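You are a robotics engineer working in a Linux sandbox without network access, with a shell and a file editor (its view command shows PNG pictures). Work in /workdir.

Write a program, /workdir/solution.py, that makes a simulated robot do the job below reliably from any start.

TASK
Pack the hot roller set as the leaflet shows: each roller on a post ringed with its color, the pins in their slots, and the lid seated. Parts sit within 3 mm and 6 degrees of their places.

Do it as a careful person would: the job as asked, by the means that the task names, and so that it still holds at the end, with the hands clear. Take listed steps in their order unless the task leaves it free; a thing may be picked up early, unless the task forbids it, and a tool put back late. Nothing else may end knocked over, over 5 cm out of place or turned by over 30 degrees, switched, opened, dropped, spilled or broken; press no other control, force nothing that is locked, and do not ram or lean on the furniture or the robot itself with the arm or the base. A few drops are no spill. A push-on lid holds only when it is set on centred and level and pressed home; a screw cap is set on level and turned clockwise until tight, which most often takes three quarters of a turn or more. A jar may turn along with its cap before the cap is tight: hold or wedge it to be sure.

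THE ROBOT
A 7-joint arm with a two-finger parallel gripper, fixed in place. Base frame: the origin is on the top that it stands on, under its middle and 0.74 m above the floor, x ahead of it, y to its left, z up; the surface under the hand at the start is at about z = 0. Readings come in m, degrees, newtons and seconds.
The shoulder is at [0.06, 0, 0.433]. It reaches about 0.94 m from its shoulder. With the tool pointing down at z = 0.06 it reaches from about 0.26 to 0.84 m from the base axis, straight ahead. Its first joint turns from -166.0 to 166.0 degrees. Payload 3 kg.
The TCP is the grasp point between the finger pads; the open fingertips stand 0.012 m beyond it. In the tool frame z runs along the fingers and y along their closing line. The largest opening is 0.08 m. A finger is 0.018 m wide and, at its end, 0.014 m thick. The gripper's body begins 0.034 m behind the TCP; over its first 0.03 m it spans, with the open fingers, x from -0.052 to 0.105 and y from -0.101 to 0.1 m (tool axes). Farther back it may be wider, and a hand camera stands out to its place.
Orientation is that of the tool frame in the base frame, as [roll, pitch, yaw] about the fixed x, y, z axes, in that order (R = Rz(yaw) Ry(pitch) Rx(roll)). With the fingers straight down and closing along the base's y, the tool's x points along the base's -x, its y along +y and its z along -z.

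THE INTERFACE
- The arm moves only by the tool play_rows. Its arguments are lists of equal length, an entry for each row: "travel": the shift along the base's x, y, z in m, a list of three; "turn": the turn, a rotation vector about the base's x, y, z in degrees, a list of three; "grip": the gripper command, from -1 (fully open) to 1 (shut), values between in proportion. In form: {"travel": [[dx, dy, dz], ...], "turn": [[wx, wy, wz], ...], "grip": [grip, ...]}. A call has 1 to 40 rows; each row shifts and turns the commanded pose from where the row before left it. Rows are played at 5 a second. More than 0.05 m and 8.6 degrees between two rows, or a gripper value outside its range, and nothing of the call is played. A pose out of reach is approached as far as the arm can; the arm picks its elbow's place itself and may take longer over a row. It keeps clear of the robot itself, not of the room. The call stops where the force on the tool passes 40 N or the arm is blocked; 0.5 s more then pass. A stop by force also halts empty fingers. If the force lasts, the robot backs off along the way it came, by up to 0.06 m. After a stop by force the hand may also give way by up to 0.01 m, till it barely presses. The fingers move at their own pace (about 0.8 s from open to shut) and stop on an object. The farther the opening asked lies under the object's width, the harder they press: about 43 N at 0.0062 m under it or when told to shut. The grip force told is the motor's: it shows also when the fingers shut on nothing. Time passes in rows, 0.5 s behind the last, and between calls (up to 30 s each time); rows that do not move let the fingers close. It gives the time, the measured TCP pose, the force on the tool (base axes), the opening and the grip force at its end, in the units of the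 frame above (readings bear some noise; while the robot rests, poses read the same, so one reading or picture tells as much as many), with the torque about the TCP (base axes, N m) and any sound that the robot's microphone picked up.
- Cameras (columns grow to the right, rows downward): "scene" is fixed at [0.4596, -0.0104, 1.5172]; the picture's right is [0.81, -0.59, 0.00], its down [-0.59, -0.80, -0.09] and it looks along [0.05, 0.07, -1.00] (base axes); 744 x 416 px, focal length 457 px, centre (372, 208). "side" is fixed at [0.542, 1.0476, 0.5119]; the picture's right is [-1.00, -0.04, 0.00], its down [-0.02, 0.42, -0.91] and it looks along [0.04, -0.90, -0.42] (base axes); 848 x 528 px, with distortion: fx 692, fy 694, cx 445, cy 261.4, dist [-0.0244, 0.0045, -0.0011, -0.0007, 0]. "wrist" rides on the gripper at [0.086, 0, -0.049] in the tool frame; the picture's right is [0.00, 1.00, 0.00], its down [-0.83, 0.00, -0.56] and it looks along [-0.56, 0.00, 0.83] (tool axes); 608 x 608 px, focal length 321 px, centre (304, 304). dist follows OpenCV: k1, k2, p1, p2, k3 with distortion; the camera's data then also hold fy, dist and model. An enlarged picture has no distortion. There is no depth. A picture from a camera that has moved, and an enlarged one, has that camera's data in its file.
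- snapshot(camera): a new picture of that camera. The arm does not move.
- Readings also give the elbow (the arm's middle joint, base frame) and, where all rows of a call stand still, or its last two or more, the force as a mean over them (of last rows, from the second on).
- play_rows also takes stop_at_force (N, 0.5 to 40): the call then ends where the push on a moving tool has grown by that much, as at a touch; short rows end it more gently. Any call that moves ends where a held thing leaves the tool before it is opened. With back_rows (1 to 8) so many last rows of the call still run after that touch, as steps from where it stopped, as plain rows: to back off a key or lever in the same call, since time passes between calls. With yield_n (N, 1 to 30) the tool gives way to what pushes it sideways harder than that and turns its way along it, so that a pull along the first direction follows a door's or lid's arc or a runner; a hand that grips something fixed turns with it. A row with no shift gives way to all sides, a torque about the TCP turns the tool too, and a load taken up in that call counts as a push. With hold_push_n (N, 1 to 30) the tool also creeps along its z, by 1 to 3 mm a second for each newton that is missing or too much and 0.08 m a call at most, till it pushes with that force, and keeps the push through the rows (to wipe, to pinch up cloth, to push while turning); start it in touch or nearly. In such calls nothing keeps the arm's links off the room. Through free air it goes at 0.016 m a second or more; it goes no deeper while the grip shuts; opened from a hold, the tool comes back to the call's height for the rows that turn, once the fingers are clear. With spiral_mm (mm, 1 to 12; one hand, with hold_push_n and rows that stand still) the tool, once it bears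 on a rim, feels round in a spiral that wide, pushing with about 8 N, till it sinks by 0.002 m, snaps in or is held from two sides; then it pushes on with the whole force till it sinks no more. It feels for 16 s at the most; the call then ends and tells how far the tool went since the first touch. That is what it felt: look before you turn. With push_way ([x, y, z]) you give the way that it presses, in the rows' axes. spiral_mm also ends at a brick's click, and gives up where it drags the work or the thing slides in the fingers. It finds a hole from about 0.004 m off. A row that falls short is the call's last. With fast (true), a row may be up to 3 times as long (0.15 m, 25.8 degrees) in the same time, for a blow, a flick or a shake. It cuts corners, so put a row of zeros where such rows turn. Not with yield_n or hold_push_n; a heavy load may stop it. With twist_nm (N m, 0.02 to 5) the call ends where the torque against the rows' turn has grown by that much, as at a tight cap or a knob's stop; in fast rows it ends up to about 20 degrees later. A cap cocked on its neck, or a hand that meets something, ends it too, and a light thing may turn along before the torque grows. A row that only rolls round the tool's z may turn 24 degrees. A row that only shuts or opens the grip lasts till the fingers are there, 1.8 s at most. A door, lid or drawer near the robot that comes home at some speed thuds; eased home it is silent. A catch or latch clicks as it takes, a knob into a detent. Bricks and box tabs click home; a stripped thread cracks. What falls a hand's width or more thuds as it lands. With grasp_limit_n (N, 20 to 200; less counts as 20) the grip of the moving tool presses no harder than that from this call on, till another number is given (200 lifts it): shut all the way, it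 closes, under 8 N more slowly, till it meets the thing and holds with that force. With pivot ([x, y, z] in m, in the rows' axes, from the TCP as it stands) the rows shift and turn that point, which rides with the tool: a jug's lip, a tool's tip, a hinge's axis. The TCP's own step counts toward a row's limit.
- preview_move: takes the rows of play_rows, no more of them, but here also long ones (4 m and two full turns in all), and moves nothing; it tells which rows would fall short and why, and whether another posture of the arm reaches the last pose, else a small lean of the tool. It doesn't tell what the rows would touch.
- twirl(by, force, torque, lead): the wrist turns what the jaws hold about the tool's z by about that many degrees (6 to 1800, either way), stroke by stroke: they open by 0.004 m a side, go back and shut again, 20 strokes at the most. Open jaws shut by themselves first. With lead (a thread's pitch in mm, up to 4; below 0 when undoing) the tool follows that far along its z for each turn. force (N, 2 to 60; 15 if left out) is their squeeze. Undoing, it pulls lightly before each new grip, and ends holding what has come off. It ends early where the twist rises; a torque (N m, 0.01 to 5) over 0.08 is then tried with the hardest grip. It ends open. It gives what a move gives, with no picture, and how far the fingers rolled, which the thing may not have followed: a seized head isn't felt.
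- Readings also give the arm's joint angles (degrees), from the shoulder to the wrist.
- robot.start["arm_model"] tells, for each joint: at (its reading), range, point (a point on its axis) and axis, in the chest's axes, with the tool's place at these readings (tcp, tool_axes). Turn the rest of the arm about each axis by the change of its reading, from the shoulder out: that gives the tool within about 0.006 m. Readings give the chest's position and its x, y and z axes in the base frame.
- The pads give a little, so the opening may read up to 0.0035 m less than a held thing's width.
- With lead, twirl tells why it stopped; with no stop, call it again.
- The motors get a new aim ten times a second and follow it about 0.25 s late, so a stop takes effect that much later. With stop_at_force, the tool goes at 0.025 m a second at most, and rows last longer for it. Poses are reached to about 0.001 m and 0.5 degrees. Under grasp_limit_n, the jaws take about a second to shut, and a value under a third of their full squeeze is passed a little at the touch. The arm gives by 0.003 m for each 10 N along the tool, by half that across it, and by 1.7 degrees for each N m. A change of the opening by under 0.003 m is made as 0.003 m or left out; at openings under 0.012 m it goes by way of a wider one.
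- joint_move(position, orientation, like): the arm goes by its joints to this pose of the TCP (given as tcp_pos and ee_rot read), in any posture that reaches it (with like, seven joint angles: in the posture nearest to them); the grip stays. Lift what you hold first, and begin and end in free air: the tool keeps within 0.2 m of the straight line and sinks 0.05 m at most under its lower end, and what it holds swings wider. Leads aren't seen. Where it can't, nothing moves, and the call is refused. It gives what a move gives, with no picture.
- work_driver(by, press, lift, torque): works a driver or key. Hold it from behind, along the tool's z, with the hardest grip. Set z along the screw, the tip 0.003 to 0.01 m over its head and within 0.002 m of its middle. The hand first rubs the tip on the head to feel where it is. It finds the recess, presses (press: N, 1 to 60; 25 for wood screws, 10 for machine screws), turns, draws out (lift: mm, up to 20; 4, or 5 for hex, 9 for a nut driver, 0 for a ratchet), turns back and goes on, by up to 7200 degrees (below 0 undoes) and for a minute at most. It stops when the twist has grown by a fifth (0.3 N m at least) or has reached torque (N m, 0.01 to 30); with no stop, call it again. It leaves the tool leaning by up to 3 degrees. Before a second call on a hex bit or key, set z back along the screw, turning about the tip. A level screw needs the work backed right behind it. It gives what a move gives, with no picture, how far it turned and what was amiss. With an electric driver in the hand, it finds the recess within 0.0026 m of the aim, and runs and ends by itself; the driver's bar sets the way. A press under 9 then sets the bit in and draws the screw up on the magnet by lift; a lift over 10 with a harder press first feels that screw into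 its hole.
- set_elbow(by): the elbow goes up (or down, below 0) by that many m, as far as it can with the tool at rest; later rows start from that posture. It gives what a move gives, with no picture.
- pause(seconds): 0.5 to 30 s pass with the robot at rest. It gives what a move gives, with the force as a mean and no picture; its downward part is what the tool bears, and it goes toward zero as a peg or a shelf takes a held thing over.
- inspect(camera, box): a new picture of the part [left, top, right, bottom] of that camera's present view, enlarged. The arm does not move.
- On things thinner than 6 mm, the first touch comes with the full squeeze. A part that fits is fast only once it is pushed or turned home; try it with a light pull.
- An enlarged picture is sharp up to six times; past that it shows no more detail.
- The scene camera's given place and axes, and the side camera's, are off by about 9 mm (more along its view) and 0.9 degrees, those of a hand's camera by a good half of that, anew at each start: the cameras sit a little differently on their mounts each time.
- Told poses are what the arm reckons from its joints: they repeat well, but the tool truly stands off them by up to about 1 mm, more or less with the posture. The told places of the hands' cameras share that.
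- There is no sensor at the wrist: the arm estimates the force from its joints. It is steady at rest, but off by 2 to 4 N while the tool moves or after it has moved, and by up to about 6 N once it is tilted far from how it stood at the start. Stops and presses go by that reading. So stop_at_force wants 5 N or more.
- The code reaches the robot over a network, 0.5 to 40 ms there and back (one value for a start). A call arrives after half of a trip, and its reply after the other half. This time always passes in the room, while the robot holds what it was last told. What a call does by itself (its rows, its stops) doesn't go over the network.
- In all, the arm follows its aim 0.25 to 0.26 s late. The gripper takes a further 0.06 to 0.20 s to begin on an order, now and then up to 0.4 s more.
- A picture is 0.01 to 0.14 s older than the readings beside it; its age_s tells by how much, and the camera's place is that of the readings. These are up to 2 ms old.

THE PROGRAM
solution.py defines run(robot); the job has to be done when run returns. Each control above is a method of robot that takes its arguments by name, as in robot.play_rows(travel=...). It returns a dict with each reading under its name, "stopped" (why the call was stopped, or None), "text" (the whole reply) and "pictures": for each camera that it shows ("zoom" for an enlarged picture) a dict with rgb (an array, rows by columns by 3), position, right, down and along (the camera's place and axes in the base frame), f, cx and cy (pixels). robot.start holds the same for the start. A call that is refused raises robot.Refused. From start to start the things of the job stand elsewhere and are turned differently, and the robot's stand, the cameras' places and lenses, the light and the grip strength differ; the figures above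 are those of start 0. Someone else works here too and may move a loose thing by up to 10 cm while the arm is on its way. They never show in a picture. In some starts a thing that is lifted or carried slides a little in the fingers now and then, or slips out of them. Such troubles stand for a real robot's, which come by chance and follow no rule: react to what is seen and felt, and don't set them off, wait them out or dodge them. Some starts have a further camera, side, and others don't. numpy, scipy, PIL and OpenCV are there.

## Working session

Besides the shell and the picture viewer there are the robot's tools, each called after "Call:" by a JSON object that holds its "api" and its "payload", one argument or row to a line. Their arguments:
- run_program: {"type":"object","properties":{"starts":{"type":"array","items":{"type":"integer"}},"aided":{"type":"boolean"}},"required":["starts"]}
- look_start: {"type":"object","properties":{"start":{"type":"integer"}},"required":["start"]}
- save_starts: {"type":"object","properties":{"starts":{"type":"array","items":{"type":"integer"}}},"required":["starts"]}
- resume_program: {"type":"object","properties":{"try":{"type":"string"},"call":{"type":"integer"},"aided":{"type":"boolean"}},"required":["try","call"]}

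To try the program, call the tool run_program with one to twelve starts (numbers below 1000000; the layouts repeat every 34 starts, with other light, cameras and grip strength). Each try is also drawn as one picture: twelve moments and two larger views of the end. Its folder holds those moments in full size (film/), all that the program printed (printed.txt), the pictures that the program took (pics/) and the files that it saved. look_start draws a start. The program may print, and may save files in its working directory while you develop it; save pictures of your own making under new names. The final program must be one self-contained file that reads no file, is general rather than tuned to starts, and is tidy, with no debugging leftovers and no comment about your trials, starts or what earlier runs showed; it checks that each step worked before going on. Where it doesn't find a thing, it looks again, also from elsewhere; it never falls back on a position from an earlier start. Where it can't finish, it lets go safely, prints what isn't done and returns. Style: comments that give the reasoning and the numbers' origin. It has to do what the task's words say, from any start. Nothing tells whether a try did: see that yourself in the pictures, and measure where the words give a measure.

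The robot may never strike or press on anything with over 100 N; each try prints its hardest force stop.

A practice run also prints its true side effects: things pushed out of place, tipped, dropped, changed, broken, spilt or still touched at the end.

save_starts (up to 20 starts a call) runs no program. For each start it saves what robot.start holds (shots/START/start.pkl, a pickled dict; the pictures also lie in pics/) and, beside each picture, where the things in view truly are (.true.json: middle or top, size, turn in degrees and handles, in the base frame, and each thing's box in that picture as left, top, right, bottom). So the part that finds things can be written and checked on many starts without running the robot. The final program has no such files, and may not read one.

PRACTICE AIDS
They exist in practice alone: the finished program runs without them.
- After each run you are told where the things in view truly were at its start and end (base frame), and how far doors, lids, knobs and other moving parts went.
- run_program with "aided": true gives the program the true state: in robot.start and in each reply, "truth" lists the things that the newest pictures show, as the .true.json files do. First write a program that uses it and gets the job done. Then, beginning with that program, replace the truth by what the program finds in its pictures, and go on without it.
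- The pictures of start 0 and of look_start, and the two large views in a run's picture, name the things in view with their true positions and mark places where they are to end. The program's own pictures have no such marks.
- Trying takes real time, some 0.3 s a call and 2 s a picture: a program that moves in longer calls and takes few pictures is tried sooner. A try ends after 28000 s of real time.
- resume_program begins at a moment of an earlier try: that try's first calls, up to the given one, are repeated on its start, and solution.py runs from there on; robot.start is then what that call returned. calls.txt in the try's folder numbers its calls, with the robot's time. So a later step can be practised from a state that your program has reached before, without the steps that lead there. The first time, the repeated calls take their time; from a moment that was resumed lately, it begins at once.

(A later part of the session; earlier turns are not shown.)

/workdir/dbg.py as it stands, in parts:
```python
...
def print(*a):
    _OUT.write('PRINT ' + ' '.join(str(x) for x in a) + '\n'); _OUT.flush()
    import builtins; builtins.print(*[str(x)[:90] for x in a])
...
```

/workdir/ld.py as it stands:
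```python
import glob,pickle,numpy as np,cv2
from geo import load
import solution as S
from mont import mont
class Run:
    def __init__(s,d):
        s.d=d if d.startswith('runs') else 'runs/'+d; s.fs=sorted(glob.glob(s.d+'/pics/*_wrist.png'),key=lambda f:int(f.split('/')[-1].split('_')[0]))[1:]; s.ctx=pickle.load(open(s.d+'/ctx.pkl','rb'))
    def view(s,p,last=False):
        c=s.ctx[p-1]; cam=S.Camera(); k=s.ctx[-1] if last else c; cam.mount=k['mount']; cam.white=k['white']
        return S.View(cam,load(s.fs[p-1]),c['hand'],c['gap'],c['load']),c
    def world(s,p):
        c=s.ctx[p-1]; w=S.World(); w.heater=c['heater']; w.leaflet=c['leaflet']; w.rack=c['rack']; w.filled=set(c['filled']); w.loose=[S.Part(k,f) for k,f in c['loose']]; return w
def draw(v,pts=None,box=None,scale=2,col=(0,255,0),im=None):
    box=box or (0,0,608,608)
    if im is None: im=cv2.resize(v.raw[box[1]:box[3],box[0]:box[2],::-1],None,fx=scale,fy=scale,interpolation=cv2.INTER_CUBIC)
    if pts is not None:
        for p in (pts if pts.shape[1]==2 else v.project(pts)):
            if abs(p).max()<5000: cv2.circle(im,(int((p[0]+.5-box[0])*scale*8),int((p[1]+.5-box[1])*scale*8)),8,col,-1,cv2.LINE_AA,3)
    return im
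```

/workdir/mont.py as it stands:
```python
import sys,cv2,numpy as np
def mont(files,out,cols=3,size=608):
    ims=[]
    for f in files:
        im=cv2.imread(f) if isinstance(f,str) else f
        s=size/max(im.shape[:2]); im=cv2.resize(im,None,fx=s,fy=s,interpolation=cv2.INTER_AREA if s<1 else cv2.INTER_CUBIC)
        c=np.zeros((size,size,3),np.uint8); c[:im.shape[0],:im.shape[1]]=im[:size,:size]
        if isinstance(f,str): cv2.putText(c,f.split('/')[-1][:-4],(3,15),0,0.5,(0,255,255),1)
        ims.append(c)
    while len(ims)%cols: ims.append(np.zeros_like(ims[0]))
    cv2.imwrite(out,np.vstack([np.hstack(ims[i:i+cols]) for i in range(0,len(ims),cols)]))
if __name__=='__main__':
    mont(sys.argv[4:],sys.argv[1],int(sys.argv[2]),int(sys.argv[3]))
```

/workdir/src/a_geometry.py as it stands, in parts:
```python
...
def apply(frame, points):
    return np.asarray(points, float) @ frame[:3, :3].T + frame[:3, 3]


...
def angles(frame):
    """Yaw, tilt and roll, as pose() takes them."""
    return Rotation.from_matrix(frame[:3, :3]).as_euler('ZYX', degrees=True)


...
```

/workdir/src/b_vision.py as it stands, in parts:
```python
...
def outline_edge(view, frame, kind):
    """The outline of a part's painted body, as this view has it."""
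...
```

Call:
{"api": "run_program", "payload": {
  "starts": [35,38,47,52,63,66,39,42,44,46],
  "aided": true
}}

```text
start 35: the program ran to its end; ended at 406 s after 290 calls; force stops 0; side effects: none; picture: runs/010_start35/film.png
truly, at the start (base frame, m): roller heater middle [0.173, 0.376, 0.046], turned -16.0 degrees; jumbo roller middle [0.216, -0.134, 0.031], turned 1.0 degrees; jumbo roller middle [0.407, 0.306, 0.031], turned -171.0 degrees; jumbo roller middle [0.288, 0.002, 0.031], turned 146.0 degrees; jumbo roller middle [0.433, -0.062, 0.031], turned 144.0 degrees; large roller middle [0.19, 0.107, 0.031], turned 39.0 degrees; large roller middle [0.35, 0.09, 0.031], turned -168.0 degrees; large roller middle [0.434, 0.388, 0.031], turned 4.0 degrees; small roller middle [0.302, 0.143, 0.031], turned -113.0 degrees; small roller middle [0.376, 0.16, 0.031], turned -26.0 degrees; roller pin middle [0.279, 0.545, 0.035], turned -75.0 degrees; roller pin middle [0.308, 0.553, 0.035], turned -75.0 degrees; roller pin middle [0.337, 0.561, 0.035], turned -75.0 degrees; roller pin middle [0.363, 0.568, 0.035], turned -75.0 degrees; roller pin middle [0.392, 0.576, 0.035], turned -75.0 degrees; roller lid middle [0.333, 0.721, 0.051], turned -171.0 degrees
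truly, at the end (base frame, m): roller heater middle [0.173, 0.376, 0.046], turned -16.0 degrees; jumbo roller middle [0.234, 0.391, 0.077], turned 92.0 degrees; jumbo roller middle [0.182, 0.406, 0.077], turned -111.0 degrees; jumbo roller middle [0.129, 0.421, 0.077], turned -125.0 degrees; jumbo roller middle [0.077, 0.436, 0.077], turned -111.0 degrees; large roller middle [0.099, 0.361, 0.077], turned -142.0 degrees; large roller middle [0.145, 0.347, 0.077], turned 177.0 degrees; large roller middle [0.053, 0.373, 0.077], turned 138.0 degrees; small roller middle [0.225, 0.323, 0.077], turned -25.0 degrees; small roller middle [0.186, 0.335, 0.077], turned 63.0 degrees; roller pin middle [0.288, 0.366, 0.08], turned -16.0 degrees; roller pin middle [0.294, 0.39, 0.08], turned -16.0 degrees; roller pin middle [0.33, 0.558, 0.035], turned -74.0 degrees; roller pin middle [0.359, 0.567, 0.035], turned -74.0 degrees; roller pin middle [0.281, 0.343, 0.08], turned -16.0 degrees; roller lid middle [0.333, 0.721, 0.051], turned -171.0 degrees
Trying again: no grip leaves room for a pin part.
Trying again: no grip leaves room for a pin part.
Trying again: no grip leaves room for a pin part.
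Trying again: no grip leaves room for a pin part.
Trying again: no grip leaves room for a pin part.
Stopped: no grip leaves room for a pin part.

start 38: the program ran to its end; ended at 378 s after 296 calls; force stops 0; side effects: none; picture: runs/010_start38/film.png
truly, at the start (base frame, m): roller heater middle [0.461, 0.064, 0.046], turned -132.0 degrees; jumbo roller middle [0.037, -0.18, 0.031], turned -43.0 degrees; jumbo roller middle [0.192, -0.188, 0.031], turned -65.0 degrees; jumbo roller middle [0.11, -0.267, 0.031], turned 111.0 degrees; jumbo roller middle [0.282, -0.271, 0.031], turned 177.0 degrees; large roller middle [0.575, -0.088, 0.031], turned -20.0 degrees; large roller middle [0.347, 0.222, 0.031], turned 165.0 degrees; large roller middle [0.263, -0.089, 0.031], turned -148.0 degrees; small roller middle [0.342, -0.315, 0.031], turned 57.0 degrees; small roller middle [0.621, -0.039, 0.031], turned -24.0 degrees; roller pin middle [0.59, 0.231, 0.035], turned -120.0 degrees; roller pin middle [0.616, 0.216, 0.035], turned -120.0 degrees; roller pin middle [0.643, 0.201, 0.035], turned -120.0 degrees; roller pin middle [0.666, 0.188, 0.035], turned -120.0 degrees; roller pin middle [0.692, 0.173, 0.035], turned -120.0 degrees; roller lid middle [0.786, 0.345, 0.051], turned -81.0 degrees
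truly, at the end (base frame, m): roller heater middle [0.461, 0.064, 0.046], turned -132.0 degrees; jumbo roller middle [0.557, 0.125, 0.077], turned 66.0 degrees; jumbo roller middle [0.448, 0.002, 0.077], turned -3.0 degrees; jumbo roller middle [0.485, 0.043, 0.077], turned -156.0 degrees; jumbo roller middle [0.521, 0.085, 0.077], turned -120.0 degrees; large roller middle [0.448, 0.103, 0.077], turned 44.0 degrees; large roller middle [0.51, 0.172, 0.077], turned -177.0 degrees; large roller middle [0.479, 0.138, 0.077], turned -85.0 degrees; small roller middle [0.418, 0.07, 0.077], turned 118.0 degrees; small roller middle [0.392, 0.039, 0.077], turned -21.0 degrees; roller pin middle [0.584, 0.234, 0.035], turned -120.0 degrees; roller pin middle [0.606, 0.222, 0.035], turned -120.0 degrees; roller pin middle [0.367, -0.003, 0.08], turned -132.0 degrees; roller pin middle [0.384, -0.019, 0.08], turned -132.0 degrees; roller pin middle [0.349, 0.013, 0.08], turned -132.0 degrees; roller lid middle [0.786, 0.345, 0.051], turned -81.0 degrees
Trying again: no grip leaves room for a pin part.
Trying again: no grip leaves room for a pin part.
Trying again: no grip leaves room for a pin part.
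Trying again: no grip leaves room for a pin part.
Trying again: no grip leaves room for a pin part.
Stopped: no grip leaves room for a pin part.

start 47: the program ran to its end; ended at 405 s after 287 calls; force stops 0; side effects: none; picture: runs/010_start47/film.png
truly, at the start (base frame, m): roller heater middle [0.156, 0.446, 0.046], turned -5.0 degrees; jumbo roller middle [0.403, 0.16, 0.031], turned 74.0 degrees; jumbo roller middle [0.398, -0.074, 0.031], turned 29.0 degrees; jumbo roller middle [0.381, 0.347, 0.031], turned 86.0 degrees; jumbo roller middle [0.297, -0.108, 0.031], turned -34.0 degrees; large roller middle [0.465, 0.147, 0.031], turned 160.0 degrees; large roller middle [0.419, 0.265, 0.031], turned 130.0 degrees; large roller middle [0.139, 0.25, 0.031], turned -159.0 degrees; small roller middle [0.226, 0.154, 0.031], turned 177.0 degrees; small roller middle [0.31, 0.277, 0.031], turned 13.0 degrees; roller pin middle [0.084, 0.593, 0.035], turned -89.0 degrees; roller pin middle [0.114, 0.593, 0.035], turned -89.0 degrees; roller pin middle [0.144, 0.594, 0.035], turned -89.0 degrees; roller pin middle [0.171, 0.595, 0.035], turned -89.0 degrees; roller pin middle [0.201, 0.596, 0.035], turned -89.0 degrees; roller lid middle [0.175, 0.781, 0.051], turned 11.0 degrees
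truly, at the end (base frame, m): roller heater middle [0.156, 0.446, 0.046], turned -5.0 degrees; jumbo roller middle [0.103, 0.483, 0.077], turned 159.0 degrees; jumbo roller middle [0.158, 0.478, 0.077], turned 145.0 degrees; jumbo roller middle [0.213, 0.473, 0.077], turned 156.0 degrees; jumbo roller middle [0.048, 0.488, 0.077], turned 81.0 degrees; large roller middle [0.086, 0.417, 0.077], turned 140.0 degrees; large roller middle [0.132, 0.413, 0.077], turned 110.0 degrees; large roller middle [0.038, 0.421, 0.077], turned -120.0 degrees; small roller middle [0.217, 0.405, 0.077], turned -67.0 degrees; small roller middle [0.176, 0.409, 0.077], turned 83.0 degrees; roller pin middle [0.264, 0.386, 0.08], turned 175.0 degrees; roller pin middle [0.266, 0.413, 0.08], turned 175.0 degrees; roller pin middle [0.136, 0.594, 0.035], turned -88.0 degrees; roller pin middle [0.169, 0.595, 0.035], turned -88.0 degrees; roller pin middle [0.268, 0.434, 0.08], turned 175.0 degrees; roller lid middle [0.175, 0.781, 0.051], turned 11.0 degrees
Trying again: no grip leaves room for a pin part.
Trying again: no grip leaves room for a pin part.
Trying again: no grip leaves room for a pin part.
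Trying again: no grip leaves room for a pin part.
Trying again: no grip leaves room for a pin part.
Stopped: no grip leaves room for a pin part.

start 52: the program ran to its end; ended at 432 s after 330 calls; force stops 0; side effects: none; picture: runs/010_start52/film.png
truly, at the start (base frame, m): roller heater middle [0.467, 0.121, 0.046], turned 139.0 degrees; jumbo roller middle [0.273, -0.036, 0.031], turned 96.0 degrees; jumbo roller middle [0.479, -0.105, 0.031], turned 111.0 degrees; jumbo roller middle [0.213, -0.388, 0.031], turned 58.0 degrees; jumbo roller middle [0.305, -0.247, 0.031], turned -123.0 degrees; large roller middle [0.374, -0.141, 0.031], turned 57.0 degrees; large roller middle [0.036, -0.248, 0.031], turned -144.0 degrees; large roller middle [0.356, 0.0, 0.031], turned -159.0 degrees; small roller middle [0.097, -0.289, 0.031], turned -31.0 degrees; small roller middle [0.432, -0.179, 0.031], turned -117.0 degrees; roller pin middle [0.478, 0.312, 0.035], turned -138.0 degrees; roller pin middle [0.498, 0.29, 0.035], turned -138.0 degrees; roller pin middle [0.518, 0.268, 0.035], turned -138.0 degrees; roller pin middle [0.536, 0.248, 0.035], turned -138.0 degrees; roller pin middle [0.556, 0.226, 0.035], turned -138.0 degrees; roller lid middle [0.788, 0.22, 0.051], turned -37.0 degrees
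truly, at the end (base frame, m): roller heater middle [0.467, 0.121, 0.046], turned 139.0 degrees; jumbo roller middle [0.529, 0.024, 0.077], turned 100.0 degrees; jumbo roller middle [0.404, 0.132, 0.077], turned 115.0 degrees; jumbo roller middle [0.488, 0.06, 0.077], turned 108.0 degrees; jumbo roller middle [0.446, 0.096, 0.077], turned -88.0 degrees; large roller middle [0.541, 0.103, 0.077], turned 46.0 degrees; large roller middle [0.575, 0.073, 0.077], turned -50.0 degrees; large roller middle [0.505, 0.134, 0.077], turned 175.0 degrees; small roller middle [0.472, 0.163, 0.077], turned 19.0 degrees; small roller middle [0.44, 0.19, 0.077], turned -8.0 degrees; roller pin middle [0.397, 0.213, 0.08], turned 139.0 degrees; roller pin middle [0.413, 0.233, 0.08], turned -41.0 degrees; roller pin middle [0.382, 0.196, 0.08], turned -41.0 degrees; roller pin middle [0.351, 0.16, 0.08], turned 139.0 degrees; roller pin middle [0.367, 0.178, 0.08], turned -41.0 degrees; roller lid middle [0.467, 0.121, 0.09], turned -41.0 degrees

start 63: the program ran to its end; ended at 486 s after 361 calls; force stops 0; side effects: none; picture: runs/010_start63/film.png
truly, at the start (base frame, m): roller heater middle [0.121, 0.374, 0.046], turned -3.0 degrees; jumbo roller middle [0.213, 0.211, 0.031], turned -28.0 degrees; jumbo roller middle [0.452, 0.218, 0.031], turned -54.0 degrees; jumbo roller middle [0.412, 0.093, 0.031], turned 87.0 degrees; jumbo roller middle [0.294, 0.088, 0.031], turned 93.0 degrees; large roller middle [0.368, -0.084, 0.031], turned 93.0 degrees; large roller middle [0.201, -0.186, 0.031], turned -171.0 degrees; large roller middle [0.374, -0.167, 0.031], turned -169.0 degrees; small roller middle [0.456, 0.007, 0.031], turned 65.0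 degrees; small roller middle [0.314, -0.062, 0.031], turned -44.0 degrees; roller pin middle [0.35, 0.487, 0.035], turned -51.0 degrees; roller pin middle [0.374, 0.505, 0.035], turned -51.0 degrees; roller pin middle [0.397, 0.524, 0.035], turned -51.0 degrees; roller pin middle [0.418, 0.541, 0.035], turned -51.0 degrees; roller pin middle [0.441, 0.56, 0.035], turned -51.0 degrees; roller lid middle [0.314, 0.721, 0.051], turned 2.0 degrees
truly, at the end (base frame, m): roller heater middle [0.121, 0.374, 0.046], turned -3.0 degrees; jumbo roller middle [0.013, 0.412, 0.077], turned 59.0 degrees; jumbo roller middle [0.123, 0.406, 0.077], turned 17.0 degrees; jumbo roller middle [0.068, 0.409, 0.077], turned -171.0 degrees; jumbo roller middle [0.177, 0.404, 0.077], turned 135.0 degrees; large roller middle [0.052, 0.343, 0.077], turned -60.0 degrees; large roller middle [0.005, 0.345, 0.077], turned -8.0 degrees; large roller middle [0.099, 0.341, 0.077], turned -128.0 degrees; small roller middle [0.143, 0.338, 0.077], turned -163.0 degrees; small roller middle [0.184, 0.336, 0.077], turned 87.0 degrees; roller pin middle [0.233, 0.345, 0.08], turned 177.0 degrees; roller pin middle [0.232, 0.321, 0.08], turned 177.0 degrees; roller pin middle [0.234, 0.37, 0.08], turned 177.0 degrees; roller pin middle [0.237, 0.415, 0.08], turned 177.0 degrees; roller pin middle [0.235, 0.394, 0.08], turned 177.0 degrees; roller lid middle [0.12, 0.375, 0.09], turned 177.0 degrees

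start 66: the program ran to its end; ended at 448 s after 328 calls; force stops 0; side effects: none; picture: runs/010_start66/film.png
truly, at the start (base frame, m): roller heater middle [0.421, -0.106, 0.046], turned 80.0 degrees; jumbo roller middle [-0.017, -0.347, 0.031], turned -71.0 degrees; jumbo roller middle [-0.033, -0.264, 0.031], turned -88.0 degrees; jumbo roller middle [0.111, -0.247, 0.031], turned 42.0 degrees; jumbo roller middle [0.328, -0.325, 0.031], turned 77.0 degrees; large roller middle [0.235, -0.415, 0.031], turned 161.0 degrees; large roller middle [0.255, -0.334, 0.031], turned 10.0 degrees; large roller middle [0.505, -0.383, 0.031], turned -146.0 degrees; small roller middle [0.11, -0.447, 0.031], turned -119.0 degrees; small roller middle [0.34, -0.414, 0.031], turned 147.0 degrees; roller pin middle [0.629, -0.33, 0.035], turned 152.0 degrees; roller pin middle [0.615, -0.357, 0.035], turned 152.0 degrees; roller pin middle [0.601, -0.383, 0.035], turned 152.0 degrees; roller pin middle [0.588, -0.407, 0.035], turned 152.0 degrees; roller pin middle [0.574, -0.433, 0.035], turned 152.0 degrees; roller lid middle [0.827, -0.3, 0.051], turned 111.0 degrees
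truly, at the end (base frame, m): roller heater middle [0.421, -0.106, 0.046], turned 80.0 degrees; jumbo roller middle [0.389, -0.1, 0.077], turned 54.0 degrees; jumbo roller middle [0.379, -0.155, 0.077], turned 36.0 degrees; jumbo roller middle [0.369, -0.209, 0.077], turned 92.0 degrees; jumbo roller middle [0.399, -0.046, 0.077], turned 156.0 degrees; large roller middle [0.435, -0.224, 0.077], turned 166.0 degrees; large roller middle [0.443, -0.178, 0.077], turned -16.0 degrees; large roller middle [0.451, -0.132, 0.077], turned 158.0 degrees; small roller middle [0.46, -0.089, 0.077], turned -9.0 degrees; small roller middle [0.467, -0.049, 0.077], turned -134.0 degrees; roller pin middle [0.395, 0.013, 0.08], turned -100.0 degrees; roller pin middle [0.419, 0.009, 0.08], turned -100.0 degrees; roller pin middle [0.44, 0.005, 0.08], turned -100.0 degrees; roller pin middle [0.49, -0.003, 0.08], turned -100.0 degrees; roller pin middle [0.463, 0.001, 0.08], turned -100.0 degrees; roller lid middle [0.421, -0.106, 0.09], turned -100.0 degrees

start 39: the program ran to its end; ended at 453 s after 424 calls; force stops 0; side effects: none; picture: runs/010_start39/film.png
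truly, at the start (base frame, m): roller heater middle [0.451, -0.24, 0.046], turned 178.0 degrees; jumbo roller middle [-0.008, -0.31, 0.031], turned -31.0 degrees; jumbo roller middle [0.106, -0.385, 0.031], turned 7.0 degrees; jumbo roller middle [0.27, -0.386, 0.031], turned 153.0 degrees; jumbo roller middle [0.225, -0.288, 0.031], turned 132.0 degrees; large roller middle [0.373, -0.046, 0.031], turned 144.0 degrees; large roller middle [0.289, -0.102, 0.031], turned -144.0 degrees; large roller middle [0.466, -0.071, 0.031], turned 101.0 degrees; small roller middle [0.086, -0.268, 0.031], turned 8.0 degrees; small roller middle [0.167, -0.211, 0.031], turned -176.0 degrees; roller pin middle [0.673, -0.176, 0.035], turned -158.0 degrees; roller pin middle [0.684, -0.204, 0.035], turned -158.0 degrees; roller pin middle [0.695, -0.232, 0.035], turned -158.0 degrees; roller pin middle [0.705, -0.256, 0.035], turned -158.0 degrees; roller pin middle [0.717, -0.284, 0.035], turned -158.0 degrees; roller lid middle [0.889, -0.155, 0.051], turned 75.0 degrees
truly, at the end (base frame, m): roller heater middle [0.451, -0.24, 0.046], turned 178.0 degrees; jumbo roller middle [0.395, -0.269, 0.077], turned 28.0 degrees; jumbo roller middle [0.56, -0.275, 0.077], turned 65.0 degrees; jumbo roller middle [0.505, -0.273, 0.077], turned -180.0 degrees; jumbo roller middle [0.45, -0.271, 0.077], turned 160.0 degrees; large roller middle [0.519, -0.207, 0.077], turned 157.0 degrees; large roller middle [0.542, -0.144, 0.016], turned -97.0 degrees; large roller middle [0.566, -0.208, 0.077], turned 113.0 degrees; small roller middle [0.086, -0.268, 0.031], turned 8.0 degrees; small roller middle [0.167, -0.211, 0.031], turned -176.0 degrees; roller pin middle [0.673, -0.176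, 0.035], turned -158.0 degrees; roller pin middle [0.684, -0.204, 0.035], turned -158.0 degrees; roller pin middle [0.695, -0.232, 0.035], turned -158.0 degrees; roller pin middle [0.705, -0.256, 0.035], turned -158.0 degrees; roller pin middle [0.717, -0.284, 0.035], turned -158.0 degrees; roller lid middle [0.889, -0.155, 0.051], turned 75.0 degrees
Trying again: the arm did not arrive (stopped in row 6: the held thing left the tool; the 
Trying again: the large part is not where it was.
Trying again: the large part is not where it was.
Trying again: the large part is not where it was.
Trying again: the large part is not where it was.
Stopped: the large part is not where it was.

start 42: the program ran to its end; ended at 435 s after 341 calls; force stops 0; side effects: none; picture: runs/010_start42/film.png
truly, at the start (base frame, m): roller heater middle [0.412, 0.001, 0.046], turned -144.0 degrees; jumbo roller middle [0.36, -0.262, 0.031], turned -97.0 degrees; jumbo roller middle [0.317, -0.349, 0.031], turned -79.0 degrees; jumbo roller middle [0.205, -0.414, 0.031], turned 27.0 degrees; jumbo roller middle [0.257, 0.094, 0.031], turned 64.0 degrees; large roller middle [0.199, -0.133, 0.031], turned 9.0 degrees; large roller middle [0.126, -0.36, 0.031], turned -35.0 degrees; large roller middle [0.457, -0.162, 0.031], turned -61.0 degrees; small roller middle [0.259, -0.22, 0.031], turned -65.0 degrees; small roller middle [0.156, -0.213, 0.031], turned 27.0 degrees; roller pin middle [0.509, 0.214, 0.035], turned -128.0 degrees; roller pin middle [0.533, 0.195, 0.035], turned -128.0 degrees; roller pin middle [0.556, 0.177, 0.035], turned -128.0 degrees; roller pin middle [0.578, 0.16, 0.035], turned -128.0 degrees; roller pin middle [0.601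, 0.142, 0.035], turned -128.0 degrees; roller lid middle [0.781, 0.277, 0.051], turned 133.0 degrees
truly, at the end (base frame, m): roller heater middle [0.412, 0.001, 0.046], turned -144.0 degrees; jumbo roller middle [0.521, 0.04, 0.077], turned -61.0 degrees; jumbo roller middle [0.431, -0.026, 0.077], turned -27.0 degrees; jumbo roller middle [0.386, -0.058, 0.077], turned 79.0 degrees; jumbo roller middle [0.476, 0.007, 0.077], turned 40.0 degrees; large roller middle [0.484, 0.096, 0.077], turned 90.0 degrees; large roller middle [0.446, 0.068, 0.077], turned 91.0 degrees; large roller middle [0.407, 0.04, 0.077], turned -10.0 degrees; small roller middle [0.339, -0.01, 0.077], turned -29.0 degrees; small roller middle [0.373, 0.015, 0.077], turned 94.0 degrees; roller pin middle [0.306, -0.046, 0.08], turned -144.0 degrees; roller pin middle [0.336, -0.086, 0.08], turned -144.0 degrees; roller pin middle [0.35, -0.105, 0.08], turned -144.0 degrees; roller pin middle [0.32, -0.065, 0.08], turned -144.0 degrees; roller pin middle [0.292, -0.026, 0.08], turned -144.0 degrees; roller lid middle [0.413, 0.001, 0.09], turned -144.0 degrees

start 44: the program crashed; ended at 279 s after 209 calls; force stops 0; side effects: none; picture: runs/010_start44/film.png
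truly, at the start (base frame, m): roller heater middle [0.217, 0.521, 0.046], turned 179.0 degrees; jumbo roller middle [0.198, 0.195, 0.031], turned 4.0 degrees; jumbo roller middle [0.313, 0.148, 0.031], turned 95.0 degrees; jumbo roller middle [0.301, 0.278, 0.031], turned -108.0 degrees; jumbo roller middle [0.225, -0.031, 0.031], turned 67.0 degrees; large roller middle [0.056, 0.356, 0.031], turned 13.0 degrees; large roller middle [0.292, 0.207, 0.031], turned 62.0 degrees; large roller middle [0.355, 0.07, 0.031], turned 101.0 degrees; small roller middle [0.385, 0.351, 0.031], turned 87.0 degrees; small roller middle [0.427, -0.025, 0.031], turned -154.0 degrees; roller pin middle [0.11, 0.668, 0.035], turned -82.0 degrees; roller pin middle [0.14, 0.672, 0.035], turned -82.0 degrees; roller pin middle [0.169, 0.676, 0.035], turned -82.0 degrees; roller pin middle [0.196, 0.68, 0.035], turned -82.0 degrees; roller pin middle [0.226, 0.684, 0.035], turned -82.0 degrees; roller lid middle [0.221, 0.836, 0.051], turned -3.0 degrees
truly, at the end (base frame, m): roller heater middle [0.217, 0.521, 0.046], turned 179.0 degrees; jumbo roller middle [0.161, 0.49, 0.077], turned 78.0 degrees; jumbo roller middle [0.327, 0.487, 0.077], turned 79.0 degrees; jumbo roller middle [0.216, 0.489, 0.077], turned -49.0 degrees; jumbo roller middle [0.272, 0.488, 0.077], turned 6.0 degrees; large roller middle [0.331, 0.554, 0.077], turned -62.0 degrees; large roller middle [0.284, 0.554, 0.077], turned 62.0 degrees; large roller middle [0.237, 0.555, 0.077], turned 101.0 degrees; small roller middle [0.151, 0.557, 0.077], turned 176.0 degrees; small roller middle [0.193, 0.556, 0.077], turned -18.0 degrees; roller pin middle [0.11, 0.668, 0.035], turned -82.0 degrees; roller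 pin middle [0.14, 0.672, 0.035], turned -82.0 degrees; roller pin middle [0.169, 0.676, 0.035], turned -82.0 degrees; roller pin middle [0.196, 0.68, 0.035], turned -82.0 degrees; roller pin middle [0.226, 0.684, 0.035], turned -82.0 degrees; roller lid middle [0.221, 0.836, 0.051], turned -3.0 degrees
Traceback (most recent call last):
  File "solution.py", line 1464, in run
    try: _run(_Spy(robot))
         ~~~~^^^^^^^^^^^^^
  File "solution.py", line 1396, in run
    job.pack()
    ~~~~~~~~^^
  File "solution.py", line 1372, in pack
    part, plan = self.approach(kind)
                 ~~~~~~~~~~~~~^^^^^^
  File "solution.py", line 1244, in approach
    plan = self.choose(kind)
  File "solution.py", line 1232, in choose
    plan = self.plan_rack_shift() or plan
           ~~~~~~~~~~~~~~~~~~~~^^
  File "solution.py", line 1200, in plan_rack_shift
    states = [world.with_rack_moved(shift) for shift in circle(0.04, 0, 16)]
              ~~~~~~~~~~~~~~~~~~~~~^^^^^^^
  File "solution.py", line 644, in with_rack_moved
    moved.rack = pose(shift) @ self.rack
                 ~~~~~~~~~~~~^~~~~~~~~~~
ValueError: matmul: Input operand 1 does not have enough dimensions (has 0, gufunc core with signature (n?,k),(k,m?)->(n?,m?) requires 1)

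start 46: the program ran to its end; ended at 434 s after 346 calls; force stops 0; side effects: none; picture: runs/010_start46/film.png
truly, at the start (base frame, m): roller heater middle [0.397, -0.333, 0.046], turned -95.0 degrees; jumbo roller middle [0.32, -0.781, 0.031], turned 27.0 degrees; jumbo roller middle [0.389, -0.659, 0.031], turned -46.0 degrees; jumbo roller middle [0.512, -0.537, 0.031], turned 31.0 degrees; jumbo roller middle [0.134, -0.757, 0.031], turned 157.0 degrees; large roller middle [0.223, -0.349, 0.031], turned -133.0 degrees; large roller middle [0.133, -0.608, 0.031], turned -54.0 degrees; large roller middle [0.23, -0.456, 0.031], turned -179.0 degrees; small roller middle [0.157, -0.442, 0.031], turned -70.0 degrees; small roller middle [0.479, -0.672, 0.031], turned 12.0 degrees; roller pin middle [0.147, -0.206, 0.035], turned -83.0 degrees; roller pin middle [0.177, -0.202, 0.035], turned -83.0 degrees; roller pin middle [0.207, -0.198, 0.035], turned -83.0 degrees; roller pin middle [0.233, -0.195, 0.035], turned -83.0 degrees; roller pin middle [0.263, -0.191, 0.035], turned -83.0 degrees; roller lid middle [0.328, 0.085, 0.051], turned -25.0 degrees
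truly, at the end (base frame, m): roller heater middle [0.397, -0.333, 0.046], turned -95.0 degrees; jumbo roller middle [0.438, -0.227, 0.077], turned 68.0 degrees; jumbo roller middle [0.433, -0.281, 0.077], turned -51.0 degrees; jumbo roller middle [0.424, -0.39, 0.077], turned -4.0 degrees; jumbo roller middle [0.429, -0.336, 0.077], turned 168.0 degrees; large roller middle [0.372, -0.216, 0.077], turned -123.0 degrees; large roller middle [0.368, -0.264, 0.077], turned -59.0 degrees; large roller middle [0.364, -0.31, 0.077], turned 160.0 degrees; small roller middle [0.36, -0.354, 0.077], turned -74.0 degrees; small roller middle [0.357, -0.394, 0.077], turned 7.0 degrees; roller pin middle [0.362, -0.444, 0.08], turned -95.0 degrees; roller pin middle [0.338, -0.442, 0.08], turned -95.0 degrees; roller pin middle [0.436, -0.45, 0.08], turned -95.0 degrees; roller pin middle [0.41, -0.448, 0.08], turned -95.0 degrees; roller pin middle [0.386, -0.446, 0.08], turned -95.0 degrees; roller lid middle [0.397, -0.333, 0.09], turned -95.0 degrees
```

```bash
cd /workdir; N=7 python3 rep.py 010 | grep -v 'no grip'
```

```text
== runs/010_start35
   jumbo 11.9 z0.050 [ 0. 20.] w0.040 pick r0.21 t11 place r0.43 t23 drop 0.000 seat 1
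[52 p12 t60] approach moved 88.4 ERR(0.1 0.1 0.0 tilt 0)
   previews failed 2 cpu 59
== runs/010_start38
   jumbo 11.9 z0.050 [ 0. 20.] w0.040 pick r0.23 t25 place r0.39 t18 drop 0.000 seat 3
[67 p15 t85] approach moved 120.1 ERR(-1.8 1.3 0.0 tilt 0)
   pin 2.3 z0.064 [0. 0.] w0.006 pick r0.60 t43 place r0.31 t49 drop 0.011 seat 10
[251 p45 t323] approach moved 12.8 ERR(-3.2 1.6 -0.0 yaw2.9 tilt 7)
   previews failed 0 cpu 47
== runs/010_start39
   large 11.1 z0.058 [ 0. 10.] w0.033 pick r0.44 t109 place r0.46 t24 drop 0.000 seat 6
[227 p46 t267] approach NONE
PRINT Trying again: the large part is not where it was.
   large 11.1 z0.058 [ 0. 10.] w0.033 pick r0.44 t109 place r0.46 t24 drop 0.000 seat 6
[292 p63 t329] approach NONE
PRINT Trying again: the large part is not where it was.
   large 11.1 z0.058 [ 0. 10.] w0.033 pick r0.44 t109 place r0.46 t24 drop 0.000 seat 6
[357 p80 t391] approach NONE
PRINT Trying again: the large part is not where it was.
   large 11.1 z0.058 [ 0. 10.] w0.033 pick r0.44 t109 place r0.46 t24 drop 0.000 seat 6
[420 p97 t451] approach NONE
PRINT Stopped: the large part is not where it was.
   previews failed 0 cpu 40
== runs/010_start42
   previews failed 0 cpu 42
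== runs/010_start44
   small 15.4 z0.050 [0. 0.] w0.026 pick r0.48 t13 place r0.56 t69 drop 0.000 seat 8
Traceback (most recent call last):
  File "solution.py", line 1464, in run
    try: _run(_Spy(robot))
         ~~~~^^^^^^^^^^^^^
  File "solution.py", line 1396, in run
    job.pack()
    ~~~~~~~~^^
== runs/010_start46
   jumbo 11.8 z0.058 [ 0. 10.] w0.040 pick r0.50 t13 place r0.54 t12 drop 0.000 seat 3
[67 p15 t78] approach NONE
   jumbo 15.7 z0.050 [0. 0.] w0.040 pick r0.76 t24 place r0.50 t-8 drop 0.000 seat 2
   true in hand [-0.1 -0.1 -2.3] tilt 0 gap 0.0386
   lid 12.7 z0.099 [ 0. 10.] w0.016 pick r0.28 t-43 place r0.47 t-50 drop 0.000 seat 14
[342 p60 t432] heater share 0.58 moved 1.3 ERR(-0.5 -0.3 0.0 yaw-1.1 tilt 0)
   previews failed 0 cpu 47
== runs/010_start47
   previews failed 0 cpu 55
== runs/010_start52
   lid 14.5 z0.098 [0. 0.] w0.016 pick r0.76 t-53 place r0.42 t-57 drop 0.000 seat 14
[305 p54 t409] approach NONE
   previews failed 0 cpu 49
== runs/010_start63
   jumbo 15.6 z0.050 [0. 0.] w0.040 pick r0.45 t16 place r0.41 t51 drop 0.000 seat 2
[91 p18 t112] approach moved 78.4 ERR(-0.9 -0.4 0.0 tilt 0)
   large 15.0 z0.050 [0. 0.] w0.033 pick r0.32 t15 place r0.34 t116 drop 0.000 seat 5
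[169 p29 t224] put short 21.5  F [-1.6, 0.6, 0.6]
   pin 1.7 z0.064 [0. 0.] w0.006 pick r0.63 t70 place r0.41 t-68 drop 0.011 seat 11
[278 p46 t381] approach moved 14.5 ERR(-0.5 -2.3 0.0 yaw2.8 tilt 7)
   previews failed 2 cpu 37
== runs/010_start66
   jumbo 15.6 z0.050 [0. 0.] w0.040 pick r0.36 t13 place r0.34 t52 drop 0.000 seat 2
[87 p18 t111] approach moved 76.7 ERR(-0.6 0.5 0.0 tilt 0)
   lid 10.6 z0.100 [  0. -20.] w0.016 pick r0.82 t-45 place r0.38 t97 drop 0.000 seat 14
[324 p57 t446] heater share 0.55 moved 3.7 ERR(-4.5 -0.2 0.0 yaw-0.2 tilt 0)
   previews failed 0 cpu 45
```

```bash
cd /workdir && grep -B3 -A8 'short 21.5' runs/010_start63/log.txt | cut -c1-140; grep -E 'pin|approach' runs/010_start47/log.txt | tail -12 | head -8| cut -c1-140; cat > t7.py <<'E'
from ld import *
ims=[]
for d in ('010_start35','010_start38','010_start47'):
    r=Run(d); n=len(r.ctx); c=r.ctx[-1]; print(d,c['filled'],[(k,*f[:2,3].round(3).tolist(),round(S.angles(f)[0])) for k,f in c['loose']],None if c['rack'] is None else c['rack'][:2,3].round(3))
    v,c=r.view(n-2); c=r.ctx[n-2]
    ims.append(draw(v,np.vstack([S.apply(f,S.outline_edge(v,f,k)[0]) for k,f in c['loose']]),(104,100,504,500),2))
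mont(ims,'pics/m.png',3,520)
E
python3 t7.py
```

```text
   true in hand [ 0.2 -0.6  0.1] tilt 0 gap 0.0321
[167 p29 t221] held share 0.50 slide [ 2.2 -1.5 -0.6] rot [0.  3.4 0.7] ERR(-1.1 0.2 -0.6 tilt 0)
[167 p29 t221] heater share 1.00 moved 0.2 ERR(0.7 0.9 -0.0 yaw0.2 tilt 0)
[169 p29 t224] put short 21.5  F [-1.6, 0.6, 0.6]
[172 p30 t226] heater share 1.00 moved 0.1 ERR(0.6 1.0 -0.0 yaw0.2 tilt 0)
[172 p30 t226] seated off 0.4 share 1.00
[174 p30 t226] plan large merit 15.2 grip z0.050 [0. 0.] w0.033 pick r0.36 t13 place r0.34 t-56 drop 0.000 seat 6
[179 p31 t238] approach moved 0.5 ERR(-0.0 0.1 0.0 tilt 0)
[182 p31 t243] grip gap 0.0319 force 30.0
   true in hand [-0.4  0.1 -0.1] tilt 0 gap 0.0319
[187 p32 t251] held share 0.56 slide [ 1.2  0.4 -0.8] rot [16.5  0.7  0.3] ERR(1.1 1.0 -0.7 tilt 0)
[187 p32 t251] heater share 0.95 moved 0.3 ERR(0.4 0.7 -0.0 yaw0.2 tilt 0)
[225 p38 t301] plan pin merit 11.3 grip z0.064 [0. 0.] w0.006 pick r0.59 t9 place r0.44 t-67 drop 0.000 seat 9
[230 p39 t308] approach moved 0.5 ERR(0.6 -1.1 0.0 yaw1.3 tilt 3)
[245 p41 t327] plan pin merit 1.9 grip z0.064 [0. 0.] w0.006 pick r0.60 t6 place r0.46 t-69 drop 0.011 seat 10
[250 p42 t341] approach moved 0.7 ERR(0.1 0.5 0.0 yaw-0.5 tilt 3)
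[265 p44 t359] plan pin merit 1.8 grip z0.064 [0. 0.] w0.006 pick r0.61 t10 place r0.48 t-70 drop 0.011 seat 11
[270 p45 t370] approach moved 0.9 ERR(-2.8 -1.2 0.0 yaw0.6 tilt 4)
PRINT Trying again: no grip leaves room for a pin part.
PRINT Trying again: no grip leaves room for a pin part.
010_start35 {0, 1, 2, 3, 4, 5, 6, 7, 8, 12, 13} [('lid', 0.345, 0.72, 9), ('pin', 0.363, 0.567, 108), ('pin', 0.342, 0.56, 107)] [0.336 0.559]
010_start38 {0, 1, 2, 3, 4, 5, 6, 7, 8, 9, 10, 11} [('lid', 0.786, 0.345, 99), ('pin', 0.584, 0.235, 61), ('pin', 0.606, 0.222, 63)] [0.641 0.202]
010_start47 {0, 1, 2, 3, 4, 5, 6, 7, 8, 9, 10} [('lid', 0.172, 0.784, 11), ('pin', 0.169, 0.595, 93), ('pin', 0.146, 0.594, 94)] [0.142 0.594]
```

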